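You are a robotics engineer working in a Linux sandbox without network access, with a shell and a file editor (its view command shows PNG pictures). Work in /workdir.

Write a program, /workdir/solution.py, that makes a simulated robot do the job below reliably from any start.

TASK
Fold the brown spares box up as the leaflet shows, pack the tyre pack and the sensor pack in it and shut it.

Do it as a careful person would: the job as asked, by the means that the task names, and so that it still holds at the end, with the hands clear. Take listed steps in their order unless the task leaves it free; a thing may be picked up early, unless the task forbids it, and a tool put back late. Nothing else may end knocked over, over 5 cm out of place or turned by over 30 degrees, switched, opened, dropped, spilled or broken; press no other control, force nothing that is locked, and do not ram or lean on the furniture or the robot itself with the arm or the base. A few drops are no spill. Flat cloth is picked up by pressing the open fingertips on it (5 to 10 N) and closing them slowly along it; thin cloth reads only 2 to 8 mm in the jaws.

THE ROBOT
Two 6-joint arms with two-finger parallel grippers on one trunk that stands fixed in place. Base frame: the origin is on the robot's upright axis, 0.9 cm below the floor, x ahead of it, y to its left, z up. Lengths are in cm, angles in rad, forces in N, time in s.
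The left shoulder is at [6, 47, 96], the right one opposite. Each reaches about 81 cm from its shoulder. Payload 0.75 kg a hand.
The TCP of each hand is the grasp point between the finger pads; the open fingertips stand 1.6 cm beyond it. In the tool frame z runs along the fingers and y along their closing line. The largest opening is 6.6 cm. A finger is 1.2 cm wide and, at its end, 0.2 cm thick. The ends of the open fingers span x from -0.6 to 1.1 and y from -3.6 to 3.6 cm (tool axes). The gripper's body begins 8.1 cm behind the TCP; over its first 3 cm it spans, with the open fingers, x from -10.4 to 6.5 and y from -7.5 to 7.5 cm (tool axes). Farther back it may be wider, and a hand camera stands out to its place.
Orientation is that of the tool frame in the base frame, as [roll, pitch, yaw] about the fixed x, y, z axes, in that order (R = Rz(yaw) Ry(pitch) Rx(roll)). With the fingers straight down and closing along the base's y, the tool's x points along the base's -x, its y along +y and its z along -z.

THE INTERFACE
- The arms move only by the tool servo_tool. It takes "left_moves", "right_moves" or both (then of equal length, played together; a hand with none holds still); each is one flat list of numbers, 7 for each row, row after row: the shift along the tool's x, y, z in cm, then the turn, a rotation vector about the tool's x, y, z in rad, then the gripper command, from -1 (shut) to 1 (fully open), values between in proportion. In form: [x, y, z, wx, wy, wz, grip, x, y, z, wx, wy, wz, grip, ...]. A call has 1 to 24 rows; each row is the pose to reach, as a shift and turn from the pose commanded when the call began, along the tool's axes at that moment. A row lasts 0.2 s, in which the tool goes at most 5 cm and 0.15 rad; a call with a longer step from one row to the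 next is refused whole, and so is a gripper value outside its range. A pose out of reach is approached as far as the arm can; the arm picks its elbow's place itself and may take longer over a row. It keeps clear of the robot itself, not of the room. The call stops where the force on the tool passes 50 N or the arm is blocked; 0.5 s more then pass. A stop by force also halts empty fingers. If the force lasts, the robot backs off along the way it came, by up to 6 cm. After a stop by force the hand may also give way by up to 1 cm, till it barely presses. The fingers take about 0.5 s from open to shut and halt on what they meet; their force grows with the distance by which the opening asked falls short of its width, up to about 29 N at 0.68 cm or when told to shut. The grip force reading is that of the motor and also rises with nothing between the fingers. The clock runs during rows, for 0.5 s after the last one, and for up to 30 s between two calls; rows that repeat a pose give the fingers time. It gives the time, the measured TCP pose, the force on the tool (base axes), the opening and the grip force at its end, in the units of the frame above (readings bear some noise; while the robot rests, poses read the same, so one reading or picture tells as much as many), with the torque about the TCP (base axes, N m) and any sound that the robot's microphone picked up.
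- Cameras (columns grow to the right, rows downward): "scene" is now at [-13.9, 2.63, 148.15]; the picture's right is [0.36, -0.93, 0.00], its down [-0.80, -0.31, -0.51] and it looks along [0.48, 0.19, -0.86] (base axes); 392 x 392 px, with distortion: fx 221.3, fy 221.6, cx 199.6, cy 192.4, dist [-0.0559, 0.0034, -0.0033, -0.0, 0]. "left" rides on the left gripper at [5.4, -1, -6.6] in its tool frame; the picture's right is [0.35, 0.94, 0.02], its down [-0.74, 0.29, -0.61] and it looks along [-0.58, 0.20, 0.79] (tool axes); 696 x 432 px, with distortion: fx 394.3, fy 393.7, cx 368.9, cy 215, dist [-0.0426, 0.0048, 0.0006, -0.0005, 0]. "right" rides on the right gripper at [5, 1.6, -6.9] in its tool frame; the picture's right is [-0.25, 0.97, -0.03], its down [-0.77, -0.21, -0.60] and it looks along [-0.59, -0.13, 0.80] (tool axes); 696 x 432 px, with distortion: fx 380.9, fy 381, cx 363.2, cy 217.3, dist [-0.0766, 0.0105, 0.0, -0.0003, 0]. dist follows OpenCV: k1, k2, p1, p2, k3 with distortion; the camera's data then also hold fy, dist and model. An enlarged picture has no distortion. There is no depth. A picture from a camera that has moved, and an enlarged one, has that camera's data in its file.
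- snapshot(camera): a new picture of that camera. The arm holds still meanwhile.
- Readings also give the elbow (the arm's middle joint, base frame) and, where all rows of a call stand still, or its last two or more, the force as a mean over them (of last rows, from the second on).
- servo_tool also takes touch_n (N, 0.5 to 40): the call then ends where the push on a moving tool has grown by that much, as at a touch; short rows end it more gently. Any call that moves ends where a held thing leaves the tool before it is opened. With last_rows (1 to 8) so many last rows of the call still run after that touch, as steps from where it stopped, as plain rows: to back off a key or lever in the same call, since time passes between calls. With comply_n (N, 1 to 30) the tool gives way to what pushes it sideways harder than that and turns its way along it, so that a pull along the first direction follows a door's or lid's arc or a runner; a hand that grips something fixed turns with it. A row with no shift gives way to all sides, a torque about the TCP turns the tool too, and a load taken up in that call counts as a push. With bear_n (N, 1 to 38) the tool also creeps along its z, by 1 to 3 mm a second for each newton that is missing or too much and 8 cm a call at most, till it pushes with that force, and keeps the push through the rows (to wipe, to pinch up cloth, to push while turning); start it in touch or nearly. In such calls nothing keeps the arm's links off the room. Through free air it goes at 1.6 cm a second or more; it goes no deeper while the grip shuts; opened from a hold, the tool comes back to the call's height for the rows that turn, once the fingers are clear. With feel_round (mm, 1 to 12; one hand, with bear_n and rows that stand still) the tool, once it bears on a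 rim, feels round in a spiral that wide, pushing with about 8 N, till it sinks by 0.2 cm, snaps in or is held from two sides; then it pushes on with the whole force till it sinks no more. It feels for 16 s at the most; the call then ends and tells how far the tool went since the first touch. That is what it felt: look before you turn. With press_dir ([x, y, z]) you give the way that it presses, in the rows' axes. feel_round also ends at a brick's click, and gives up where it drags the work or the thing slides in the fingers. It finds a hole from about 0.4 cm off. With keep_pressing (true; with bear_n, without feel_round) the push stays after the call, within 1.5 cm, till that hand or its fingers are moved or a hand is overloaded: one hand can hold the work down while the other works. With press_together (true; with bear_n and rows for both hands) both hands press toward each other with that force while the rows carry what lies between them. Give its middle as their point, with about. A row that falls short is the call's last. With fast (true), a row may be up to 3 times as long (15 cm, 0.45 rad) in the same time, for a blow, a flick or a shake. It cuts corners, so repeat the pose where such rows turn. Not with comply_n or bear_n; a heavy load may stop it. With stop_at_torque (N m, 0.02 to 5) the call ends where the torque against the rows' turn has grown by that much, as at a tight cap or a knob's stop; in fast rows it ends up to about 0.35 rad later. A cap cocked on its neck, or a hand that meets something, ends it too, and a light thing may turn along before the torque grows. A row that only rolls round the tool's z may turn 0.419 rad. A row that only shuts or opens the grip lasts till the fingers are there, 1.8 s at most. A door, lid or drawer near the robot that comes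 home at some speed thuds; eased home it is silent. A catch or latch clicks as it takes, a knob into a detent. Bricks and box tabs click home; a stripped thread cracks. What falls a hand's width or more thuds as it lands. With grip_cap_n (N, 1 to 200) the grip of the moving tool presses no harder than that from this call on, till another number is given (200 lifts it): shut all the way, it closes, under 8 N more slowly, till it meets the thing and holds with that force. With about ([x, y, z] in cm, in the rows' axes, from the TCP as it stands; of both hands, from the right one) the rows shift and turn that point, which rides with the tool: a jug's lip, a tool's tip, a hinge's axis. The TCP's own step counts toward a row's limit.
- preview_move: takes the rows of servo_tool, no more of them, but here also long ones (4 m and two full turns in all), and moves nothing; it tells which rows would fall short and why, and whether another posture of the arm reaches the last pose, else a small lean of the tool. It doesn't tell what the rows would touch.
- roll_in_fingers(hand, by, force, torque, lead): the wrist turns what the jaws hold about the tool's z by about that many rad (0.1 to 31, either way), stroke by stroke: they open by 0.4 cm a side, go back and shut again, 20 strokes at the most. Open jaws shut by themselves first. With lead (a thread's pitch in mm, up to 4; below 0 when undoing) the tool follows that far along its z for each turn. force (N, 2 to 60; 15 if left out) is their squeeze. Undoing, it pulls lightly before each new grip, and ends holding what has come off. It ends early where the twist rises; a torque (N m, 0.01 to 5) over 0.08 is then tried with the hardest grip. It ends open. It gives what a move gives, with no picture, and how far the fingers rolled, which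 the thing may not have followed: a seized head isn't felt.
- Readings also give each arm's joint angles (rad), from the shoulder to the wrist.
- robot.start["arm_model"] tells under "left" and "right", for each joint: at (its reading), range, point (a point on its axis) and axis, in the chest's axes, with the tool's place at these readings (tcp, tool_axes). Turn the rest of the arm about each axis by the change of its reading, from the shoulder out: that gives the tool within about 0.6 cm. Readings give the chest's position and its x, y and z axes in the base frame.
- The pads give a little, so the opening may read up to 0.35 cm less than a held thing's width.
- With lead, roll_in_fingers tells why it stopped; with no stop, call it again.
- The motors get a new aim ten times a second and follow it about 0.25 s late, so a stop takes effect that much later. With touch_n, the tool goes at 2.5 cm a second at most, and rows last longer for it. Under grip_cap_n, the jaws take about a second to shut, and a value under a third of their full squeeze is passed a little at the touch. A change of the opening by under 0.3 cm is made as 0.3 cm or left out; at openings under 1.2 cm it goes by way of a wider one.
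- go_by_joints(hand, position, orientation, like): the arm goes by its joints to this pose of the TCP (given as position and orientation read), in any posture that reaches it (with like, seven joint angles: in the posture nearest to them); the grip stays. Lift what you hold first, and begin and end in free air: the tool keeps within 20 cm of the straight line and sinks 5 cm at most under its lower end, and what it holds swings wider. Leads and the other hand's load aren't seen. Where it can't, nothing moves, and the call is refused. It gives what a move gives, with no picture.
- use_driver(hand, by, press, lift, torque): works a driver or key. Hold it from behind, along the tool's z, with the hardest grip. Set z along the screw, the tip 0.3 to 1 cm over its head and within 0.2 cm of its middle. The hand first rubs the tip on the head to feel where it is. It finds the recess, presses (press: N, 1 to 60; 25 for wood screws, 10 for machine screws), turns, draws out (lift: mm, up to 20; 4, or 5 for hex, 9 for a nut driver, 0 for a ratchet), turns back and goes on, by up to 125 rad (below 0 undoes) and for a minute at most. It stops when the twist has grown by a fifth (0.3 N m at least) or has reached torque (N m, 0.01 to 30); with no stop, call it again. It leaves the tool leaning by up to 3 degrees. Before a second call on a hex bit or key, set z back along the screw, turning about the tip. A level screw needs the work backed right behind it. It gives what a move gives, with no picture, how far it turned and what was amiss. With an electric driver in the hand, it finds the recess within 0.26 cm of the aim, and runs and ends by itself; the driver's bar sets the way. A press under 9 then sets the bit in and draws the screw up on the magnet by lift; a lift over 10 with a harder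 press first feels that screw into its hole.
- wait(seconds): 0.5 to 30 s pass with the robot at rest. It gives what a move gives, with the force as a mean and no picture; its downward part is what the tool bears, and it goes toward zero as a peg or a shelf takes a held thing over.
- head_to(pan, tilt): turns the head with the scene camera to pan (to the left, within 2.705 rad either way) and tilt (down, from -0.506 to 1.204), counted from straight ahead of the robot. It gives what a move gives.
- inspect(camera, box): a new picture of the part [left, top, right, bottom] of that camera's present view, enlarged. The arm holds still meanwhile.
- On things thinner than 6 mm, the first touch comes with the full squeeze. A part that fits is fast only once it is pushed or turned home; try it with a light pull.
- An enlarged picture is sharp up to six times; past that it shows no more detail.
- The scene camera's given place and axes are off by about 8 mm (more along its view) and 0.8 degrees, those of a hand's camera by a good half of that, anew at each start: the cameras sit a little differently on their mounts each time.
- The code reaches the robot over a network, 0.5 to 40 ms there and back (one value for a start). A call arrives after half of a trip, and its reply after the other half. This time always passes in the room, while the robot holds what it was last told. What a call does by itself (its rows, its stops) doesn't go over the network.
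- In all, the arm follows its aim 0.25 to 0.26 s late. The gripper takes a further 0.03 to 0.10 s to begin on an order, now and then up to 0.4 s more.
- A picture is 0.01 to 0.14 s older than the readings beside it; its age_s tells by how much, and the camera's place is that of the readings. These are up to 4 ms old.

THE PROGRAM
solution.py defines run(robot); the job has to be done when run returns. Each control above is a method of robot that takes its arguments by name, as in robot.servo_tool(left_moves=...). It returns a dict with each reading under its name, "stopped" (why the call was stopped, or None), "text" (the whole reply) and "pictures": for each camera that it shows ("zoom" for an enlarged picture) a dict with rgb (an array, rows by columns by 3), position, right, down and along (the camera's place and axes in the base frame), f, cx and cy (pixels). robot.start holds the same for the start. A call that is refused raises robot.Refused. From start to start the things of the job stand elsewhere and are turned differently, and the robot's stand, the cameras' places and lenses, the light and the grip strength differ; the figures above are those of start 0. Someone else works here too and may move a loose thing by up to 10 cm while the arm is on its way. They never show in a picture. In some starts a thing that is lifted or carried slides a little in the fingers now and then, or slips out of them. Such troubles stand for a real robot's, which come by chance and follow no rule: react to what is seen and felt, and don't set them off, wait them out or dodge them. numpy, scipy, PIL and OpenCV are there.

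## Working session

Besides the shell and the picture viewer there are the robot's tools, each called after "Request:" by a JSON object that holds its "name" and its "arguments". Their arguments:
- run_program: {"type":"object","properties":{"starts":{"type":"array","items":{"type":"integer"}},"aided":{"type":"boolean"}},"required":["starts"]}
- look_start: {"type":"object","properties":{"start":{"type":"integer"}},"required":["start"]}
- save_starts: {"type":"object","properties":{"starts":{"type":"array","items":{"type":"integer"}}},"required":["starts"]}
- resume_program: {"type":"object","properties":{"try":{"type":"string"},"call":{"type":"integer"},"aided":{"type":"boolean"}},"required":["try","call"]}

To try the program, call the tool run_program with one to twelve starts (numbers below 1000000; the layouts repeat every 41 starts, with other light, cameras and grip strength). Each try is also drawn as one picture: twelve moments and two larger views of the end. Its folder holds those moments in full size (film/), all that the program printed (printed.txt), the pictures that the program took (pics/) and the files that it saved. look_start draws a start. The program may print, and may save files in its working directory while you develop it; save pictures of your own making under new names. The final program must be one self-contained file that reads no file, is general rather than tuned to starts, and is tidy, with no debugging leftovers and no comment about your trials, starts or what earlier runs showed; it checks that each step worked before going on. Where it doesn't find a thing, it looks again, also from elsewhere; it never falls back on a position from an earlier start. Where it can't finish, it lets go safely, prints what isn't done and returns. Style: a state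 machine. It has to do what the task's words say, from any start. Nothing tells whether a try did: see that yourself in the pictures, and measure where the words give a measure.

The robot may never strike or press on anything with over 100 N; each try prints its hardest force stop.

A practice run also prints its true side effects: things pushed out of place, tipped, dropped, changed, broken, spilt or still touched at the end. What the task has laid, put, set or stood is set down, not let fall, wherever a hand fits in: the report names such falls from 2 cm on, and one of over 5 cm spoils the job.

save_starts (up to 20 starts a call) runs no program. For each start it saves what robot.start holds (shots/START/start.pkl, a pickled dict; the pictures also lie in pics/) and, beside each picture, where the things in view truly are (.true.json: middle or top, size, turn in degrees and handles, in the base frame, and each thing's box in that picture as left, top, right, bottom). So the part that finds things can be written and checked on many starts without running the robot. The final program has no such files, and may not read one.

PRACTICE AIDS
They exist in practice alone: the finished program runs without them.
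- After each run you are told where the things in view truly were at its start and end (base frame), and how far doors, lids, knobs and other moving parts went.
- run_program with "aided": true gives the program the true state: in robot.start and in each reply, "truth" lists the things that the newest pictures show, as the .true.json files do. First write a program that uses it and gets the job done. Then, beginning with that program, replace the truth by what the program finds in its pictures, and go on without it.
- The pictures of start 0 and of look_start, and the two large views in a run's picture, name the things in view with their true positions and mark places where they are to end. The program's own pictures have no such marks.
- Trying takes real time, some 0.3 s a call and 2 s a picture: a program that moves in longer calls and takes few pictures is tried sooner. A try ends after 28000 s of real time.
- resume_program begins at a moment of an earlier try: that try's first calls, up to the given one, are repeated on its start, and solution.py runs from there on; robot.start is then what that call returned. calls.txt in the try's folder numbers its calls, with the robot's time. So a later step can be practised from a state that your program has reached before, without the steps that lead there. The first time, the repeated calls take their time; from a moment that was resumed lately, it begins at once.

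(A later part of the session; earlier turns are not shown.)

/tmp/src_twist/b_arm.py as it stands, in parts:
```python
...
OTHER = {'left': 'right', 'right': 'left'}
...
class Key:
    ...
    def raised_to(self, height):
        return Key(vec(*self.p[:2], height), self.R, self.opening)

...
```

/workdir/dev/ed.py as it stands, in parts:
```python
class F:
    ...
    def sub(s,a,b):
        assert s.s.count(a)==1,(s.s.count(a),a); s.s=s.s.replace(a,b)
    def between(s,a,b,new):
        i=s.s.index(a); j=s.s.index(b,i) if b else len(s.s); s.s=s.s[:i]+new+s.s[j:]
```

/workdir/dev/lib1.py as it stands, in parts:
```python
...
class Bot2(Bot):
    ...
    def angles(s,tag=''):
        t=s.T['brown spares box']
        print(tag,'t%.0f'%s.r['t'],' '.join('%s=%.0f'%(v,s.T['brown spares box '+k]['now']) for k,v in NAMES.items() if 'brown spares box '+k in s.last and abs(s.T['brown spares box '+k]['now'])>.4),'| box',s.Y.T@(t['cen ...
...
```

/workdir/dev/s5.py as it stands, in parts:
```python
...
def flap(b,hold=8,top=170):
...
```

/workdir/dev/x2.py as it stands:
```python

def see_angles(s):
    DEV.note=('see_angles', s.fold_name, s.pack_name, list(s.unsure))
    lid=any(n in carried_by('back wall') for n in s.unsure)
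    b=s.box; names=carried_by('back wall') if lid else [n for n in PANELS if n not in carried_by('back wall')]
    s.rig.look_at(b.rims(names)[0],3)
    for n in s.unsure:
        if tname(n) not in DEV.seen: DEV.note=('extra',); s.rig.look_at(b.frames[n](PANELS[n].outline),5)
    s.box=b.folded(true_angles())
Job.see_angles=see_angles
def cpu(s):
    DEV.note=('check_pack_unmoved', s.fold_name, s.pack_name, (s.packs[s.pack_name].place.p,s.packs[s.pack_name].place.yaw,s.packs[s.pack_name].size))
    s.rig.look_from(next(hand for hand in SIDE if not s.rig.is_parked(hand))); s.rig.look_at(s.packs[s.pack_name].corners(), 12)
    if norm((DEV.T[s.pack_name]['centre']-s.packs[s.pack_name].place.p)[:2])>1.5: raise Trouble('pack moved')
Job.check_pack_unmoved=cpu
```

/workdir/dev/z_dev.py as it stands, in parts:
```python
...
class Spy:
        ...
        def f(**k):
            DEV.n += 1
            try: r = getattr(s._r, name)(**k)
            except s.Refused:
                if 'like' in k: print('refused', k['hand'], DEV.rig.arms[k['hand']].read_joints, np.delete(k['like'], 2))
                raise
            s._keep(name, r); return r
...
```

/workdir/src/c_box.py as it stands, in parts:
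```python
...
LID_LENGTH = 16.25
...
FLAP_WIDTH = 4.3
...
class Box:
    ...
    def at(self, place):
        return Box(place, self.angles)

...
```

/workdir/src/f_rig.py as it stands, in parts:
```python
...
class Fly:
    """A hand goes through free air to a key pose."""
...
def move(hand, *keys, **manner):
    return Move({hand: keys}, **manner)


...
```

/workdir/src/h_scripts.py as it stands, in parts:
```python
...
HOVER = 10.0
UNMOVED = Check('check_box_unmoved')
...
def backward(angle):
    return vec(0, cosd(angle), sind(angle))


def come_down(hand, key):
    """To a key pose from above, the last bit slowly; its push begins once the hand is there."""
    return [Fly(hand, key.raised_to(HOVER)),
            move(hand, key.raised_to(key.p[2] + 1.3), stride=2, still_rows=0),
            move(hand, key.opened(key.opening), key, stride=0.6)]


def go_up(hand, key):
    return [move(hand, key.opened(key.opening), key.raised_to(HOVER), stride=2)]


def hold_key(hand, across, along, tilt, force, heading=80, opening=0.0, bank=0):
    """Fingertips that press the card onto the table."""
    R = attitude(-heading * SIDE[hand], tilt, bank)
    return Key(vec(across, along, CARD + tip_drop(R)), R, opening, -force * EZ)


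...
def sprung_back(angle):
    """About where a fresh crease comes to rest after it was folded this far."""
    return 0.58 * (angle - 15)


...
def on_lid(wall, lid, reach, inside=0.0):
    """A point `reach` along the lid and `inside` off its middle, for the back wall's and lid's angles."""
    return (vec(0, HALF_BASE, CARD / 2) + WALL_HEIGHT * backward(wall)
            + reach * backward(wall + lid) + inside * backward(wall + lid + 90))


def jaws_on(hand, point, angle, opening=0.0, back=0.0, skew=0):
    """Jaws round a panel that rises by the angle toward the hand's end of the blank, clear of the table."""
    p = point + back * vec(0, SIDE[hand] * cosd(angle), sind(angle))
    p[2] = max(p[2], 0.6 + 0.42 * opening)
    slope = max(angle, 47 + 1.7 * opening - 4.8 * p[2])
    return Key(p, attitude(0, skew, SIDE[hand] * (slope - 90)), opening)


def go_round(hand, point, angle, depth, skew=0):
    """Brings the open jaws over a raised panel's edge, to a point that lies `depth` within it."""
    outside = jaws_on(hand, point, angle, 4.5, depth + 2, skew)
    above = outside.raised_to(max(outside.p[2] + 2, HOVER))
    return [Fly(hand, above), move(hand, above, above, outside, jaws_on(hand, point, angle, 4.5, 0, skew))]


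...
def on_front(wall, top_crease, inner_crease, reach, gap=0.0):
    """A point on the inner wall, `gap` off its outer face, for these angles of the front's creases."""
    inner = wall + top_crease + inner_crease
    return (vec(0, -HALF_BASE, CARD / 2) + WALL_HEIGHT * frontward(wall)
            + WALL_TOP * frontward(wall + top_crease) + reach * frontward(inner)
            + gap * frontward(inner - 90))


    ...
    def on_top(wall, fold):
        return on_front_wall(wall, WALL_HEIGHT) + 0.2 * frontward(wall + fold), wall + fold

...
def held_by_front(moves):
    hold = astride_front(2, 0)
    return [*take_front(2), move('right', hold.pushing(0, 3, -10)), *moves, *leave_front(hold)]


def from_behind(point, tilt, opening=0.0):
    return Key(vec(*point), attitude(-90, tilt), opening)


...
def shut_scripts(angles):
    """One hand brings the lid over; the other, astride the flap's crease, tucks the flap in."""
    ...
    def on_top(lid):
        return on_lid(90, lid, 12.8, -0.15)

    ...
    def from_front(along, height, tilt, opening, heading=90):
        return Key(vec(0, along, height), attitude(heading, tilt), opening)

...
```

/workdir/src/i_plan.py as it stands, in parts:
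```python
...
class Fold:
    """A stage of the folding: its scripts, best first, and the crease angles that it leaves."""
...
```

```bash
cd /workdir && cat dev/z_dev.py dev/ed.py; ls runs | tail -5; dev/f 085_start6 6 260 "-24:"
```

```text
# ======== development wrapper ========
import builtins, pickle, time, traceback
np.set_printoptions(precision=2, suppress=True, linewidth=170)
_OUT = open('out.txt', 'w')
def print(*a): builtins.print('#%d' % DEV.n, re.sub(r' \(the readings are.*', '', ' '.join(map(str, a))), file=_OUT, flush=True)
class Halt(BaseException): pass
class DEV: states = {}; resume = None; until = None; film = (); halt = False; n = 0; t = 0; T = {}; log = []; seen = []; rig = None; job = None; note = ('',)
class Spy:
    def __init__(s, robot):
        s._r = robot; s.start = robot.start; s.Refused = robot.Refused; s._keep('start', robot.start)
    def _keep(s, name, r):
        DEV.t = r.get('t', DEV.t)
        for t in r.get('truth', []): DEV.T[t['name']] = t
        DEV.seen = [t['name'] for t in r.get('truth', [])]
        x = [l for l in r['text'].split('\n') if l and not l.startswith(('t:', 'left_', 'right_', 'chest', 'head', 'truth', 'left joints', 'right joints'))]
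        x = [l for l in x if 'held thing' not in l and not l.startswith(('stops so far', 'stopped in'))]
        if x and not r['pictures']: print('  MSG', str(x)[:200])
        if r['pictures'] and name != 'start':
            pics = {}
            for c, p in r['pictures'].items():
                pics[c] = dict(p); pics[c]['rgb'] = cv2.imencode('.png', np.asarray(p['rgb'], np.uint8))[1]
            rig = DEV.rig; job = DEV.job
            DEV.log.append(dict(n=DEV.n, pics=pics, T=dict(DEV.T), seen=DEV.seen, note=DEV.note,
                readings={k: v for k, v in rig.readings.items() if k not in ('pictures', 'truth', 'arm_model')},
                se2=(rig.scene_error.p, rig.scene_error.R), cc=dict(rig.card_colours), cal={h: (a.zero_errors, a.camera_error) for h, a in rig.arms.items()},
                box=job and job.box and (job.box.place.p, job.box.place.yaw, dict(job.box.angles))))
    def __getattr__(s, name):
        def f(**k):
            DEV.n += 1
            try: r = getattr(s._r, name)(**k)
            except s.Refused:
                if 'like' in k: print('refused', k['hand'], DEV.rig.arms[k['hand']].read_joints, np.delete(k['like'], 2))
                raise
            s._keep(name, r); return r
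        return f
_init = Rig.__init__
def _i(s, robot): DEV.rig = s; _init(s, robot)
Rig.__init__ = _i
def true_place():
    t = DEV.T['brown spares box']; c = vec(*t['centre'][:2]); a = []
    for n, (u, v) in (('lid flap', (0, 30.2)), ('left lid wing', (-8.2, 22.08)), ('right lid wing', (8.2, 22.08)), ('lid', (0, 13.95))):
        x = DEV.T.get('brown spares box ' + n)
        if x and x['name'] in DEV.seen and abs(x['pivot'][2] - t['centre'][2]) < .3: a.append((bearing(vec(*x['pivot'][:2]) - c) - bearing((u, v)), v * v))
    yaw = np.average([x[0] for x in a], weights=[x[1] for x in a]) if a else t['yaw']
    return Frame.level(*c, (t['centre'][2] + sum(t['foot_top_z'])) / 3 - .15, float(np.clip(yaw, t['yaw'] - .5, t['yaw'] + .5)))
SHORT = {'near side': 'nS', 'far side': 'fS', 'near back ear': 'nB', 'far back ear': 'fB', 'near front ear': 'nF', 'far front ear': 'fF', 'front wall': 'FW', 'wall top': 'WT', 'inner wall': 'IW', 'near wing': 'nW', 'far wing': 'fW', 'flap': 'FL', 'back wall': 'BW', 'lid': 'LID'}
def tname(n): return 'brown spares box ' + n.replace('near', 'left').replace('far', 'right').replace('wing', 'lid wing').replace('flap', 'lid flap')
def true_angles(): return {n: DEV.T[tname(n)]['now'] for n in SHORT if tname(n) in DEV.T}
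_run = globals().get('run')
def run(robot):
    t0 = time.time()
    try: (globals().get('main') or _run)(Spy(robot))
    except Halt: pass
    except Exception: print(traceback.format_exc(limit=-4)[-900:])
    print('sim %.0f real %.0f cpu %.0f' % (DEV.t, time.time() - t0, time.process_time()))
    pickle.dump(DEV.log, open('log.pkl', 'wb')); pickle.dump(DEV.states, open('states.pkl', 'wb'))

def _wrap(cls, name, before=None, after=None):
    f = getattr(cls, name)
    def g(s, *a, **k):
        if before: before(s)
        r = f(s, *a, **k)
        if after: after(s, r)
        return r
    g.__name__ = name; setattr(cls, name, g)
DEV.last = {}; DEV.off = None; DEV.place = None
def _cal(s, r):
    if s.planner and DEV.T:
        DEV.off = s.box.place @ true_place().inverse(); print('cal', true_place().change_to(s.box.place)[[0, 1, 2, 5]])
    if s.planner: print('leaflet', s.rig.room.leaflet.p[:2].round(), round(s.rig.room.leaflet.yaw))
def _dec(s, r):
    T = true_angles() if DEV.T else {}; o = []
    for n, k in SHORT.items():
        a = s.box.angles[n]; t = T.get(n, a); l = DEV.last.get(n, (0, 0))
        if abs(a - l[0]) > 2.5 or abs(t - l[1]) > 2.5: DEV.last[n] = (a, t); o.append('%s=%.0f' % (k, a) + ('(%.0f)' % t if abs(a - t) > 1.5 else ''))
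    p = s.box.place
    if DEV.place is None or p.distance(DEV.place) > .5: o.append('at %.1f %.1f %.0f' % (*p.p[:2], p.yaw))
    DEV.place = p
    if DEV.off:
        e = (DEV.off @ true_place()).change_to(p)[[0, 1, 5]]
        if abs(e[:2]).max() > .2 or abs(e[2]) > .8: o.append('ERR%s' % e)
    nm = r and r.__name__
    print(*o, '>', {'fold': s.fold_name, 'shift': s.goal and 'shift %.0f %.0f %.0f' % (*s.goal.p[:2], s.goal.yaw)}.get(nm) or '%s %s' % (nm, s.pack_name in s.packs and (s.pack_name[0] + str(s.packs[s.pack_name].place.p[:2].round()))))
_wrap(Job, '__init__', after=lambda s, r: setattr(DEV, 'job', s))
_wrap(Job, 'calibrate', after=_cal); _wrap(Job, 'decide', after=_dec)
for _n in ('survey', 'calibrate', 'see_box', 'see_angles', 'see_packs', 'check_box_unmoved', 'check_pack_unmoved'):
    _wrap(Job, _n, before=lambda s, n=_n: setattr(DEV, 'note', (n, s.fold_name, s.pack_name, list(s.unsure))))


def _f(f): return f and (f.p, f.R)
def save_state(s):
    r = s.rig
    DEV.states[DEV.n] = pickle.dumps(dict(arms={h: (a.zero_errors, a.camera_error) for h, a in r.arms.items()}, se2=_f(r.scene_error), cc=r.card_colours, pan=s.pan,
        room=(r.room.height, r.room.table, _f(r.room.leaflet)), box=(_f(s.box.place), s.box.angles), clicks=r.clicks, locked=s.locked,
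        packs={n: (_f(p.place), p.size) for n, p in s.packs.items()}, tries=dict(s.tries), off=_f(DEV.off), T=DEV.T,
        creasing={n: vars(c) for n, c in s.creasing.items()}))
def load_state(s):
    d = pickle.loads(DEV.resume); r = s.rig; DEV.resume = None
    for h, a in r.arms.items(): a.zero_errors, a.camera_error = d['arms'][h]
    s.pan = d.get('pan', .15); r.card_colours = d.get('cc', dict(scene=(.31, -.35), left=(.25, -.35), right=(.1, -.35))); r.room = Room(*d['room'][:2], Frame(*d['room'][2])); s.box = Box(Frame(*d['box'][0]), d['box'][1])
    r.clicks = d['clicks']; s.locked = d['locked']; s.packs = {n: Pack(Frame(*f), z) for n, (f, z) in d['packs'].items()}
    DEV.off = d['off'] and Frame(*d['off']); DEV.T = {**d['T'], **DEV.T}
    c = r.look_around().camera; r.scene_error = Frame(*d['se2']) if 'se2' in d else c.inverse() @ Frame(*d['se']) @ c; r.overview.camera @= r.scene_error
    s.planner = Planner(r.room); s.calibrated_at = s.box.place
    return s.look
_survey = Job.survey
def survey(s): return load_state(s) if DEV.resume else _survey(s)
Job.survey = survey
def _until(s, r):
    if DEV.until and DEV.until(s): raise Halt
_wrap(Job, 'decide', before=save_state, after=_until)
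def shot(s, tag='', box=None):
    DEV.note = ('film', tag); j = DEV.job
    s.look_at(j.box.place(np.array(DEV.view or [[-12, -17, 0], [12, 14, 7]], float)), 0)
    T = true_angles(); o = []
    for n, k in SHORT.items():
        if n in T and abs(T[n] - DEV.shown.get(n, j.box.angles[n])) > 1.5: DEV.shown[n] = T[n]; o.append('%s=%.0f' % (k, T[n]))
    if DEV.off:
        e = j.box.place.change_to(DEV.off @ true_place())[[0, 1, 5]]
        if abs(e - DEV.shown.get('e', 0)).max() > .3: o.append('moved%s' % e.round(1)); DEV.shown['e'] = e
    for h, a in s.arms.items():
        if a.key and not s.is_parked(h) and h[0] in tag:
            o.append('%s d%s F%s' % (h[0], ((s.tips(h).p - a.key.p) @ j.box.place.R).round(1), (vec(*s.readings[h + '_force']) @ j.box.place.R).round().astype(int)))
    print('   ', *o)
DEV.view = None; DEV.shown = {}; DEV.rows = 24
_follow = Rig.follow
def follow(s, step):
    global ROWS_PER_CALL
    on = DEV.job.planner and (DEV.state in DEV.film or DEV.state == 'fold' and DEV.job.fold_name in DEV.film)
    if not on: return _follow(s, step)
    ROWS_PER_CALL = DEV.rows; c = s.call
    def call(name, **k):
        r = c(name, **k)
        if name == 'servo_tool' and (DEV.only is None or DEV.only in step.paths) and min(DEV.job.box.place.local(s.tips(h).p)[2] for h in step.paths) < DEV.below: shot(s, ''.join(h[0] for h in step.paths))
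        return r
    s.call = call
    try: _follow(s, step)
    finally: del s.call; ROWS_PER_CALL = 24
Rig.follow = follow; DEV.only = None; DEV.below = 8
_ct = Job.count_try
def count_try(s, state):
    DEV.state = state; DEV.shown = {}
    if state == 'recover' and DEV.halt: shot(s.rig, 'lr'); raise Halt
    _ct(s, state)
Job.count_try = count_try
class F:
    def __init__(s,n):
        import glob; s.p=(glob.glob(f'/workdir/src/{n}_*.py') or [f'/workdir/dev/{n}'])[0]; s.s=open(s.p).read()
    def __enter__(s): return s
    def __exit__(s,t,*a):
        if t is None: open(s.p,'w').write(s.s)
    def sub(s,a,b):
        assert s.s.count(a)==1,(s.s.count(a),a); s.s=s.s.replace(a,b)
    def between(s,a,b,new):
        i=s.s.index(a); j=s.s.index(b,i) if b else len(s.s); s.s=s.s[:i]+new+s.s[j:]
082_start57
082_start60
083_start5
084_start5
085_start6
6
```

View /tmp/a.png

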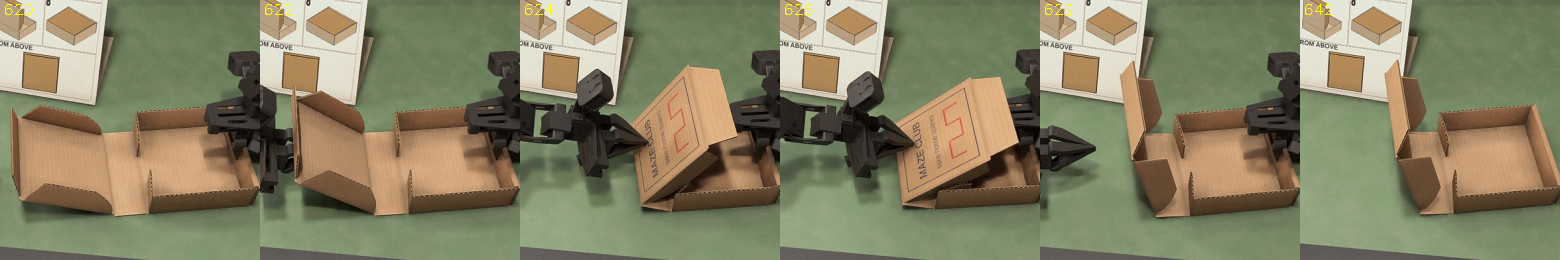

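```bash
cd /workdir && cp -r src /tmp/src_085 && cat > /tmp/e.py <<'EOF'
import sys; sys.path.insert(0,'/workdir/dev')
from ed import F
with F('h') as f:
    f.between('def flap_scripts','def ear_scripts','''def led_by_flap(angles, way, dwell, way_back):
    """The left jaws clamp the flap by its faces and lead it through angles of wall, lid and flap."""
    def on_flap(wall, lid, flap):
        return on_lid(wall, lid, LID_LENGTH) + 1.2 * backward(wall + lid + flap), wall + lid + flap

    def clamping(station, opening=0.0, back=0.0):
        return jaws_on('left', *on_flap(*station), opening, back)

    def leading(*stations):
        return [clamping(station) for a, b in zip(stations, stations[1:]) for station in np.linspace(a, b, 7)[1:]]

    now, rest = [angles[name] for name in ('back wall', 'lid', 'flap')], way_back[-1]
    return [*go_round('left', *on_flap(*now), FLAP_WIDTH - 1),
            move('left', clamping(now, 2.5), clamping(now, 1.3), clamping(now), still_rows=3),
            move('left', *leading(now, *way), dwell=dwell),
            move('left', *leading(way[-1], *way_back), *[clamping(rest, 3.5)] * 3, clamping(rest, 3.5, 6))]


def back_lift_scripts(angles, dwell=8):
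    for top in (74, 66):
        hold = hold_key('right', 0, 1, 0, 20, 0, bank=15)
        yield [*come_down('right', hold), UNMOVED,
               *led_by_flap(angles, [(top, 22, min(angles['flap'], 10))], dwell,
                            [(sprung_back(top), 24, angles['flap'])]),
               *go_up('right', hold)]


def flap_scripts(angles, top=112, dwell=0.5):
    wall, lid, rest = angles['back wall'], angles['lid'], sprung_back(top)
    yield held_by_front(led_by_flap(angles, [(15, 10, angles['flap'] + 30), (15, 10, top)], dwell,
                                    [(15, 10, rest + 20), (wall - 3, lid - 3, rest)]))


''')
    f.between("        hold, first = hold_key(OTHER[hand], 0, -2.8 * e","def on_front(",'''        hold, first = hold_key(OTHER[hand], 0, -2.8 * e, hold_tilt, 15), at(start, 0.8, 5)
        moves = [Fly(hand, first.raised_to(HOVER)), UNMOVED,
                 move(hand, first.raised_to(8), first.raised_to(7), first, still_rows=0),
                 move(hand, *(at(angle, 0.4, np.interp(angle, (60, 90, 105, 125), (5, 2.5, 2.5, 0)), 1.2)
                              for angle in np.linspace(start, top, 16)), dwell=dwell),
                 move(hand, *(at(angle, 0.8, 0) for angle in np.linspace(top - 10, 60, 6)),
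                      at(60, 1, 0).raised_to(HOVER))]
        if end == 'back' and angles['front wall'] > 60:
            yield held_by_front(moves)
        else:
            yield [*come_down(OTHER[hand], hold), *moves, *go_up(OTHER[hand], hold)]


''')
    f.between('def back_wall_scripts','    def on_top(lid):','''def shut_scripts(angles):
    """One hand stands the back wall up and brings the lid over; the other tucks the flap in."""
    def pushing_lid(lid, reach, tilt):
        return from_behind(on_lid(90, lid, reach, -0.35), tilt)

''')
    f.between("        move('left', from_behind((0, 32, 12), 70), from_behind((0, 23, 8.5), 85),\n             *(pushing_lid","        move('right', from_front(-13, 5, 60, 5.6)",'''        move('left', from_behind((0, 32, 12), 70), from_behind((0, 22, 8.5), 85), stride=2, swing=7),
        move('left', from_behind((0, 18, 8.2), 85), from_behind((0, 12.5, 4.4), 68),
             from_behind((0, 8.8, 4.4), 65), dwell=15),
        move('left', *(pushing_lid(*station) for station in
                       ((20, 0.3, 65), (45, 2, 65), (55, 4, 63), (62, 6, 62))), stride=0.8),
''')
with F('i') as f:
    f.between("    folds['flap']","    folds['shut']","""    folds['back wall lift'] = Fold(back_lift_scripts, {'back wall': 36, 'lid': 26})
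    folds['flap'] = Fold(flap_scripts, {'back wall': 33, 'lid': 23, 'flap': 57})
""")
with F('j') as f:
    f.sub("'front wall lift', 'flap', 'back wall']","'front wall lift', 'back wall lift']")
    f.sub("                'back wall': angles['back wall'] > 30,\n","")
EOF
python3 /tmp/e.py; cat dev/p2.py; cat src/e_room.py; grep -n ">" runs/085_start6/out.txt | tail -22
```

```text
from L import *
R=pickle.load(open('/workdir/dev/rooms.pkl','rb'))
def room(i):
    bp,by,table,lp,ly,pk=R[i]
    if i==18: lp,ly=(72.2,-.4,74),-6
    if i==14: lp,ly=(53,18,74),-15
    return Room(bp[2],table,Frame.level(*lp,ly))
if __name__=='__main__':
    rm=room(1); pl=Planner(rm); places=[Frame.level(x,y,rm.height,w) for x,y,w in ((40,-4,-6),(38,-4,0),(36,-4,0),(40,-8,0),(40,0,6))]
    for n,S in pl.scripts.items():
        if len(sys.argv)>1 and not re.search(sys.argv[1],n): continue
        for sc in S[:3]:
            low=min((k.p+HAND_HULL@k.R.T)[:,2].min() for h in SIDE for k in keys_of(sc,h))
            P=placed(sc,places[0]); print(n,'low %.1f'%low,script_margin(sc,rm,places).round(1),[posture_margins(h,*stacked(keys_of(P,h))).round(1) for h in SIDE if keys_of(P,h)])
# ---------------------------------------------------------------- the table and what stands on it

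LEAFLET_HALF_WIDTH, LEAFLET_DEPTH, LEAFLET_HEIGHT, LEAFLET_LEAN = 21.0, 19.3, 26.5, 27.0
PACK_HEIGHT = 1.8
COLOUR_STRENGTHS = (0.7, 0.45, 0.28)
PACK_SIZES = {'tyre pack': (9.8, 5.0), 'sensor pack': (7.0, 4.5)}


def hull_of(points, tolerance=0.3):
    """The outline round points as seen from above, counterclockwise."""
    hull = cv2.convexHull(np.asarray(points, np.float32)[:, :2].copy())
    return cv2.approxPolyDP(hull, tolerance, True)[:, 0].astype(float)


def depth_inside(outline, points):
    edges = np.roll(outline, -1, 0) - outline
    inward = edges[:, ::-1] * (-1, 1) / norm(edges)[:, None]
    return (points[..., :2] @ inward.T - (outline * inward).sum(1)).min(-1)


@dataclass
class Room:
    """The table's height and outline, and the leaflet's frame at the middle of its foot."""
    height: float
    table: np.ndarray
    leaflet: Frame

    def off_leaflet(self, points):
        back, aside, _ = np.moveaxis(self.leaflet.local(points), -1, 0)
        up = points[..., 2] - self.height
        return np.maximum.reduce([up * sind(LEAFLET_LEAN) - back * cosd(LEAFLET_LEAN),
                                  abs(aside) - LEAFLET_HALF_WIDTH, up - LEAFLET_HEIGHT,
                                  back - LEAFLET_DEPTH])

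    def hand_margin(self, hand, tips, R):
        """How many cm a run of fingertip poses has to spare, in the arm's reach and in the room."""
        hull = tips[..., None, :] + HAND_HULL @ np.swapaxes(R, -1, -2)
        platform = np.maximum(hull[..., 0] - PLATFORM_EDGE, hull[..., 2] - PLATFORM_TOP - 2) - 0.3
        clear = np.minimum(np.minimum(platform, self.off_leaflet(hull) - 1).min(-1),
                           self.off_leaflet(tips) - 2)
        return np.minimum(posture_margins(hand, tips, R).max(0), clear.min(-1))


def find_leaflet(picture, height):
    def outline_at(place):
        slope = vec(sind(LEAFLET_LEAN), 0, cosd(LEAFLET_LEAN))
        edge = [(aside * EY, -slope) for aside in np.arange(-20, 20.1, 0.5)]
        edge += [(s * LEAFLET_HALF_WIDTH * EY + up * slope, s * EY)
                 for s in (-1, 1) for up in np.arange(1, 18, 0.5)]
        points, out = zip(*edge)
        return place(points), np.array(out) @ place.R.T

    blue = picture.rgb[..., 2].copy()
    table = picture.read(blue, picture.project(level_grid((28, 60), (-30, 55), height, 2)))
    paleness = 0.3 * np.log(np.maximum(blue, np.percentile(table, 30)))
    place = Frame.level(62, 15, height, 0)
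    for reach, swing in ((28, 40), (12, 6), (3, 4)):
        place = search_place(picture, paleness, outline_at, place, reach, swing)
    return place


def find_table(picture, height):
    """The outline of the green top, counterclockwise, as far as it is in view."""
    grid = level_grid((12, 90), (-80, 95), height, 0.5)
    redness = cv2.medianBlur(picture.read(picture.redness, picture.project(grid)), 5)
    seen = picture.shows(grid)
    middle = seen & (abs(grid[..., 0] - 45) < 18) & (abs(grid[..., 1] - 15) < 48)
    green = seen & (redness < np.percentile(redness[middle], 20) + 0.11)
    green = cv2.morphologyEx(green.astype(np.uint8), cv2.MORPH_OPEN, disc(2))
    _, blobs = cv2.connectedComponents(green)
    return hull_of(grid[(green > 0) & np.isin(blobs, blobs[middle])], 1.0)


def find_room(picture, blank):
    height = blank.place.p[2]
    table = find_table(picture, height)
    picture.cover(blank.rims()[0], 2)
    return Room(height, table, find_leaflet(picture, height))


@dataclass(frozen=True)
class Pack:
    """A pack's frame under its middle, with x along its length, and its length and width."""
    place: Frame
    size: np.ndarray

    def corners(self):
        signs = np.array(list(itertools.product((-0.5, 0.5), (-0.5, 0.5), (0, 1))))
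        return self.place(signs * (*self.size, PACK_HEIGHT))


def card_colour(picture, blank):
    """The redness and blueness of the card, as this picture's camera would see it without glare."""
    points = blank.place(level_grid((-7, 8), (-18, 30), CARD, 1))
    pixels = picture.project(points)
    redness, blueness = (np.median(picture.read(image, pixels)[picture.shows(points)])
                         for image in (picture.redness, picture.blueness))
    return max(redness, 0.12), min(blueness, -0.22)


def pack_patches(picture, name, card, strength):
    """The pixels of the few largest patches that have a pack's colour, orange or violet, this strongly."""
    redness, blueness = picture.redness - card[0], picture.blueness - card[1]
    if name == 'tyre pack':
        mask = np.minimum(redness - blueness, 5 * redness) > strength
    else:
        mask = np.minimum(blueness, blueness + redness) > 0.3 + strength / 3
    mask = cv2.morphologyEx(mask.astype(np.uint8), cv2.MORPH_OPEN, np.ones((2, 2)), anchor=(0, 0))
    mask = np.roll(mask, (1, 1), (0, 1))
    patches = cv2.connectedComponents(cv2.dilate(mask, disc(6)))[1] * mask
    return [np.argwhere(patches == patch)[:, ::-1].astype(np.float32)
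            for patch in 1 + np.argsort(-np.bincount(patches.ravel())[1:])[:3]]


def fit_pack(picture, patch, name, height):
    """The misfit of the pack whose outline fits best round a patch of pixels, and that pack."""
    ways = np.stack([cosd(np.arange(0, 360, 7.5)), sind(np.arange(0, 360, 7.5))])
    reach, usual = (patch @ ways).max(0) + 1, vec(*PACK_SIZES[name])
    cut_short = ~picture.shows(picture.on_level(patch[(patch @ ways).argmax(0)], height + 1))
    middle = picture.on_level(patch, height + PACK_HEIGHT).mean(0)
    scale = norm(middle - picture.camera.p) / picture.focal[0]

    def pack_of(values):
        return Pack(Frame.level(values[0], values[1], height, values[2]), values[3:])

    def misses(values):
        beyond = (picture.project(pack_of(values).corners()) @ ways).max(0) - reach
        return np.r_[scale * np.where(cut_short, np.minimum(beyond, 0), beyond), 0.4 * (values[3:] - usual)]

    fit = min((least_squares(misses, vec(*middle[:2], yaw, *usual), x_scale=(1, 1, 15, 1, 1))
               for yaw in range(0, 180, 45)), key=lambda fit: fit.cost)
    return fit.cost + 10 * (abs(fit.x[3:] - usual).max() > 1.8 or cut_short.mean() > 0.7), pack_of(fit.x)


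1:#452 nS=86 fS=77 nB=91 fB=89 nF=85 fF=84(87) FW=33 WT=57(59) nW=15 fW=14(12) LID=28 at 38.6 -6.4 0 ERR[-0.1   0.23  0.16] > roll
3:#491 nS=90 fS=89 nB=86 nF=90 fF=90 FW=90 WT=80 IW=99 > near back ear
4:#508 nB=98 WT=95 IW=84 > near wing
5:#523 nW=97 LID=11 > shift 40 -6 12
6:#533 at 40.1 -5.8 11 > far wing
7:#548 fW=96 LID=5 at 40.7 -5.4 14 > clear t[ 50. -30.]
8:#563 > shift 40 -12 12
9:#575 WT=93 IW=86 at 39.9 -11.7 12 > lid
10:#593 LID=32 > flap
11:#612 FL=57 LID=25 at 40.0 -11.4 12 > back wall
17:#641 fB=96 WT=91 IW=89 FL=37 BW=7 LID=69 at 39.5 -11.0 12 > flap
```

```bash
cd /workdir && (cd dev; python3 p2.py 'back wall|flap|shut') && dev/rs 085_start6 593 "DEV.halt=True; DEV.film=['back wall lift','flap','shut']; DEV.below=30; DEV.rows=10; DEV.view=[[-12,-14,0],[12,30,20]]; DEV.until=lambda s:s.tries[s.fold_name]>1" x2.py
```

```text
back wall lift low 1.9 [-1.   0.5  1.6 -3.6  2.7] [array([ -1. , -26.5]), array([7.7, 0.3])]
back wall lift low 1.9 [3.  5.1 6.2 1.  4.5] [array([  3. , -23.5]), array([7.7, 0.3])]
flap low 10.3 [2.8 4.8 5.9 0.7 6.9] [array([  2.8, -23.6]), array([11. , -4.2])]
shut low 1.5 [5.2 6.2 4.7 6.8 2. ] [array([6.9, 7. ]), array([  4.6, -24.2])]
/workdir/runs/085_start6
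```

Request:
{"name": "resume_program", "arguments": {"try": "085_start6", "call": 593, "aided": true}}

```text
start 6: the program ran to its end; ended at 1117 s after 144 calls; force stops 0; side effects: none; picture: runs/086_start6/film.png
truly, at the start (base frame, cm): brown spares box middle [31.9, 16.6, 74.8], turned -5.0 degrees; tyre pack middle [42.4, -17.1, 75.6], turned -90.0 degrees; brown spares box inside top [32.0, 16.7, 74.9], turned -5.0 degrees; sensor pack middle [30.7, -13.5, 75.6], turned -113.0 degrees; brown spares box inner wall middle [30.4, -0.6, 74.8], turned to -0.0 degrees (shut 90.0, open 0.0); brown spares box wall top middle [30.6, 2.3, 74.8], turned to -0.0 degrees (shut 90.0, open 0.0); brown spares box front wall middle [30.9, 5.3, 74.8], turned to -0.0 degrees (shut 90.0, open 0.0); brown spares box right front ear middle [42.2, 4.3, 74.8], turned to -0.0 degrees (shut 90.0, open 0.0); brown spares box back wall middle [33.0, 27.8, 74.8], turned to -0.0 degrees (shut 90.0, open 0.0); brown spares box right side middle [43.2, 15.5, 74.8], turned to -0.0 degrees (shut 90.0, open 0.0); brown spares box right back ear middle [44.2, 26.7, 74.8], turned to 0.0 degrees (shut 90.0, open 0.0); brown spares box left side middle [20.7, 17.6, 74.8], turned to -0.0 degrees (shut 90.0, open 0.0); brown spares box left back ear middle [21.7, 28.8, 74.8], turned to 0.0 degrees (shut 90.0, open 0.0); brown spares box lid middle [34.0, 38.6, 74.8], turned to 0.0 degrees (shut 90.0, open 0.0); brown spares box right lid wing middle [44.2, 38.0, 74.8], turned to 0.0 degrees (shut 90.0, open 0.0); spares box leaflet middle [64.4, 26.1, 87.9], turned -96.0 degrees
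truly, at the end (base frame, cm): brown spares box middle [40.0, -4.9, 74.8], turned 11.0 degrees; tyre pack middle [60.7, -32.2, 75.6], turned -165.0 degrees; brown spares box inside top [40.0, -4.7, 74.9], turned 11.0 degrees; sensor pack middle [27.7, -37.9, 75.6], turned -104.0 degrees; brown spares box lid middle [36.4, 14.7, 81.2], turned to 32.6 degrees (shut 90.0, open 0.0); brown spares box right lid wing middle [44.4, 15.0, 82.9], turned to 96.0 degrees (shut 90.0, open 0.0); brown spares box left lid wing middle [28.8, 12.1, 82.9], turned to 97.2 degrees (shut 90.0, open 0.0); spares box leaflet middle [64.4, 26.1, 87.9], turned -96.0 degrees; brown spares box wall top middle [41.6, -13.1, 80.1], turned to 89.9 degrees (shut 90.0, open 0.0); brown spares box inner wall middle [41.5, -12.7, 77.5], turned to 89.3 degrees (shut 90.0, open 0.0)
truly, parts that move: brown spares box inner wall turns from 90 (shut) to 0 (open) degrees: -0 at the start, -0 to 111.3 on the way, 89.3 at the end; brown spares box wall top turns from 90 (shut) to 0 (open) degrees: -0 at the start, -0 to 98.5 on the way, 89.9 at the end; brown spares box front wall turns from 90 (shut) to 0 (open) degrees: -0 at the start, -0 to 90.6 on the way, 89.5 at the end; brown spares box right front ear turns from 90 (shut) to 0 (open) degrees: -0 at the start, -0 to 107.4 on the way, 89.6 at the end; brown spares box back wall turns from 90 (shut) to 0 (open) degrees: -0 at the start, -3.2 to 57.6 on the way, 9.8 at the end; brown spares box right side turns from 90 (shut) to 0 (open) degrees: -0 at the start, -0 to 90.8 on the way, 89.7 at the end; brown spares box right back ear turns from 90 (shut) to 0 (open) degrees: 0 at the start, 0 to 87.6 on the way, 87.5 at the end; brown spares box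 left side turns from 90 (shut) to 0 (open) degrees: -0 at the start, -0 to 90.1 on the way, 90 at the end
```

```bash
cd /workdir && dev/o; dev/f 086 6 260
```

```text
== 086_start6
#597 nS=90 fS=90 nB=98 fB=88 nF=90 fF=90 FW=90 WT=92 IW=87 nW=97 fW=96 LID=32 at 40.0 -11.7 12 > shift 40 -6 12
#609 at 40.2 -5.9 12 ERR[-0.03  0.13  0.93] > back wall lift
#612     moved[ 0.  -0.1 -0.9] r d[-0.2  0.3  0.2] F[2 2 4]
#614     LID=30 r d[-0.3  0.1 -0.2] F[ 3  2 23]
#618     l d[-0. -0.  0.] F[-5  3  5]
#620     l d[-0.  -0.1 -0. ] F[-5  2  2]
#622     BW=26 LID=39 moved[ 0.  -0.1 -0.1] l d[-0.3  9.4 -4.1] F[-5  5 -5]
#624     FL=-2 BW=52 l d[-0.4 -0.1 -0.4] F[-8 18 -9]
#627     FL=0 BW=28 LID=33 l d[-0.2 -5.3 -3.7] F[ 6 -9 -2]
#629     BW=23 LID=31 l d[ 0.1 -0.1 -0. ] F[ 0  0 -7]
#631     r d[-0.4  0.2 -0.2] F[-2 -1 -6]
#638 BW=23 > flap
#642     moved[-0.  -0.1  0.5] r d[-0.1  0.2  0. ] F[ 1 -1  4]
#644     moved[ 0.   0.2 -0.5] r d[-0.   0.2 -0. ] F[8 5 6]
#646     r d[-0.   0.3 -0.1] F[ 3 -3 14]
#649     l d[ 0.   0.  -0.1] F[-6  6  2]
#651     LID=33 l d[ 0.1 -0.  -0.1] F[-3  3  1]
#653     FL=40 BW=-0 moved[-0.2  0.7 -0.4] l d[-0.   1.2  0.3] F[-5  7  2]
#655     FL=85 l d[0.2 0.4 0.4] F[-5 11  3]
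#657     FL=103 l d[0.2 0.1 0.3] F[-6 14  4]
#660     FL=75 LID=31 l d[  0.1   5.4 -11.5] F[ 6 -9  0]
#662     FL=54 BW=10 LID=34 l d[-0.   1.4 -5.8] F[-5 10 -1]
#664     LID=33 l d[-0.1  0.2 -0.1] F[-2  4 -3]
#666     r d[-0.1 -0.1 -0.2] F[ 0  1 -5]
#673 FL=54 BW=9 at 39.8 -5.3 11 > back wall lift
#676     r d[-0.1  0.3  0.2] F[2 1 4]
#678     r d[-0.2  0.1 -0.2] F[ 4  3 23]
#682     l d[-0.  0.  0.] F[ 0 -1  4]
#684     LID=31 l d[ 0.   0.1 -0.2] F[ 1 -2  2]
#686     FL=26 BW=37 LID=34 l d[-0.   6.7 -2.6] F[-6 12 -6]
#688     FL=9 BW=57 l d[-0.   0.1 -0.5] F[ -9  22 -12]
#691     FL=45 BW=31 LID=30 l d[-0.  -0.  -4.6] F[  6 -15  -2]
#693     FL=37 BW=25 LID=28 l d[0.1 0.2 0.1] F[-7 12 -3]
#695     r d[-0.3  0.3 -0.1] F[-1 -1 -6]
#702 FL=37 BW=25 LID=28 > flap
#706     r d[-0.1  0.2  0. ] F[-1 -2  3]
#708     r d[-0.2  0.1 -0. ] F[1 1 2]
#710     moved[-0.1  0.3 -0. ] r d[-0.2  0.4 -0. ] F[-1 -4 13]
#713     l d[-0.2  0.  -0. ] F[0 0 3]
#715     BW=23 LID=33 l d[-0.2  0.  -0.1] F[-1  0  3]
#717     FL=60 BW=5 LID=27 l d[0.  0.6 1.1] F[-1  1  4]
#719     FL=96 BW=1 LID=31 moved[-0.   0.4 -0.4] l d[0.1 0.2 0.4] F[-4  9  2]
#721     FL=108 l d[0.  0.  0.3] F[-5 12  3]
#724     FL=79 l d[ -0.    5.7 -11.7] F[ 4 -9  0]
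#726     FL=57 BW=10 LID=33 moved[-0.1  0.5 -0. ] l d[-0.   1.7 -5.7] F[-5 10 -1]
#728     l d[0.1 0.  0.1] F[-6 10 -3]
#730     r d[ 0.2 -0.1  0. ] F[-1 -1 -6]
#737 FL=57 BW=10 LID=33 at 39.6 -4.7 11 > back wall lift
#737 sim 1116 real 213 cpu 11
42
```

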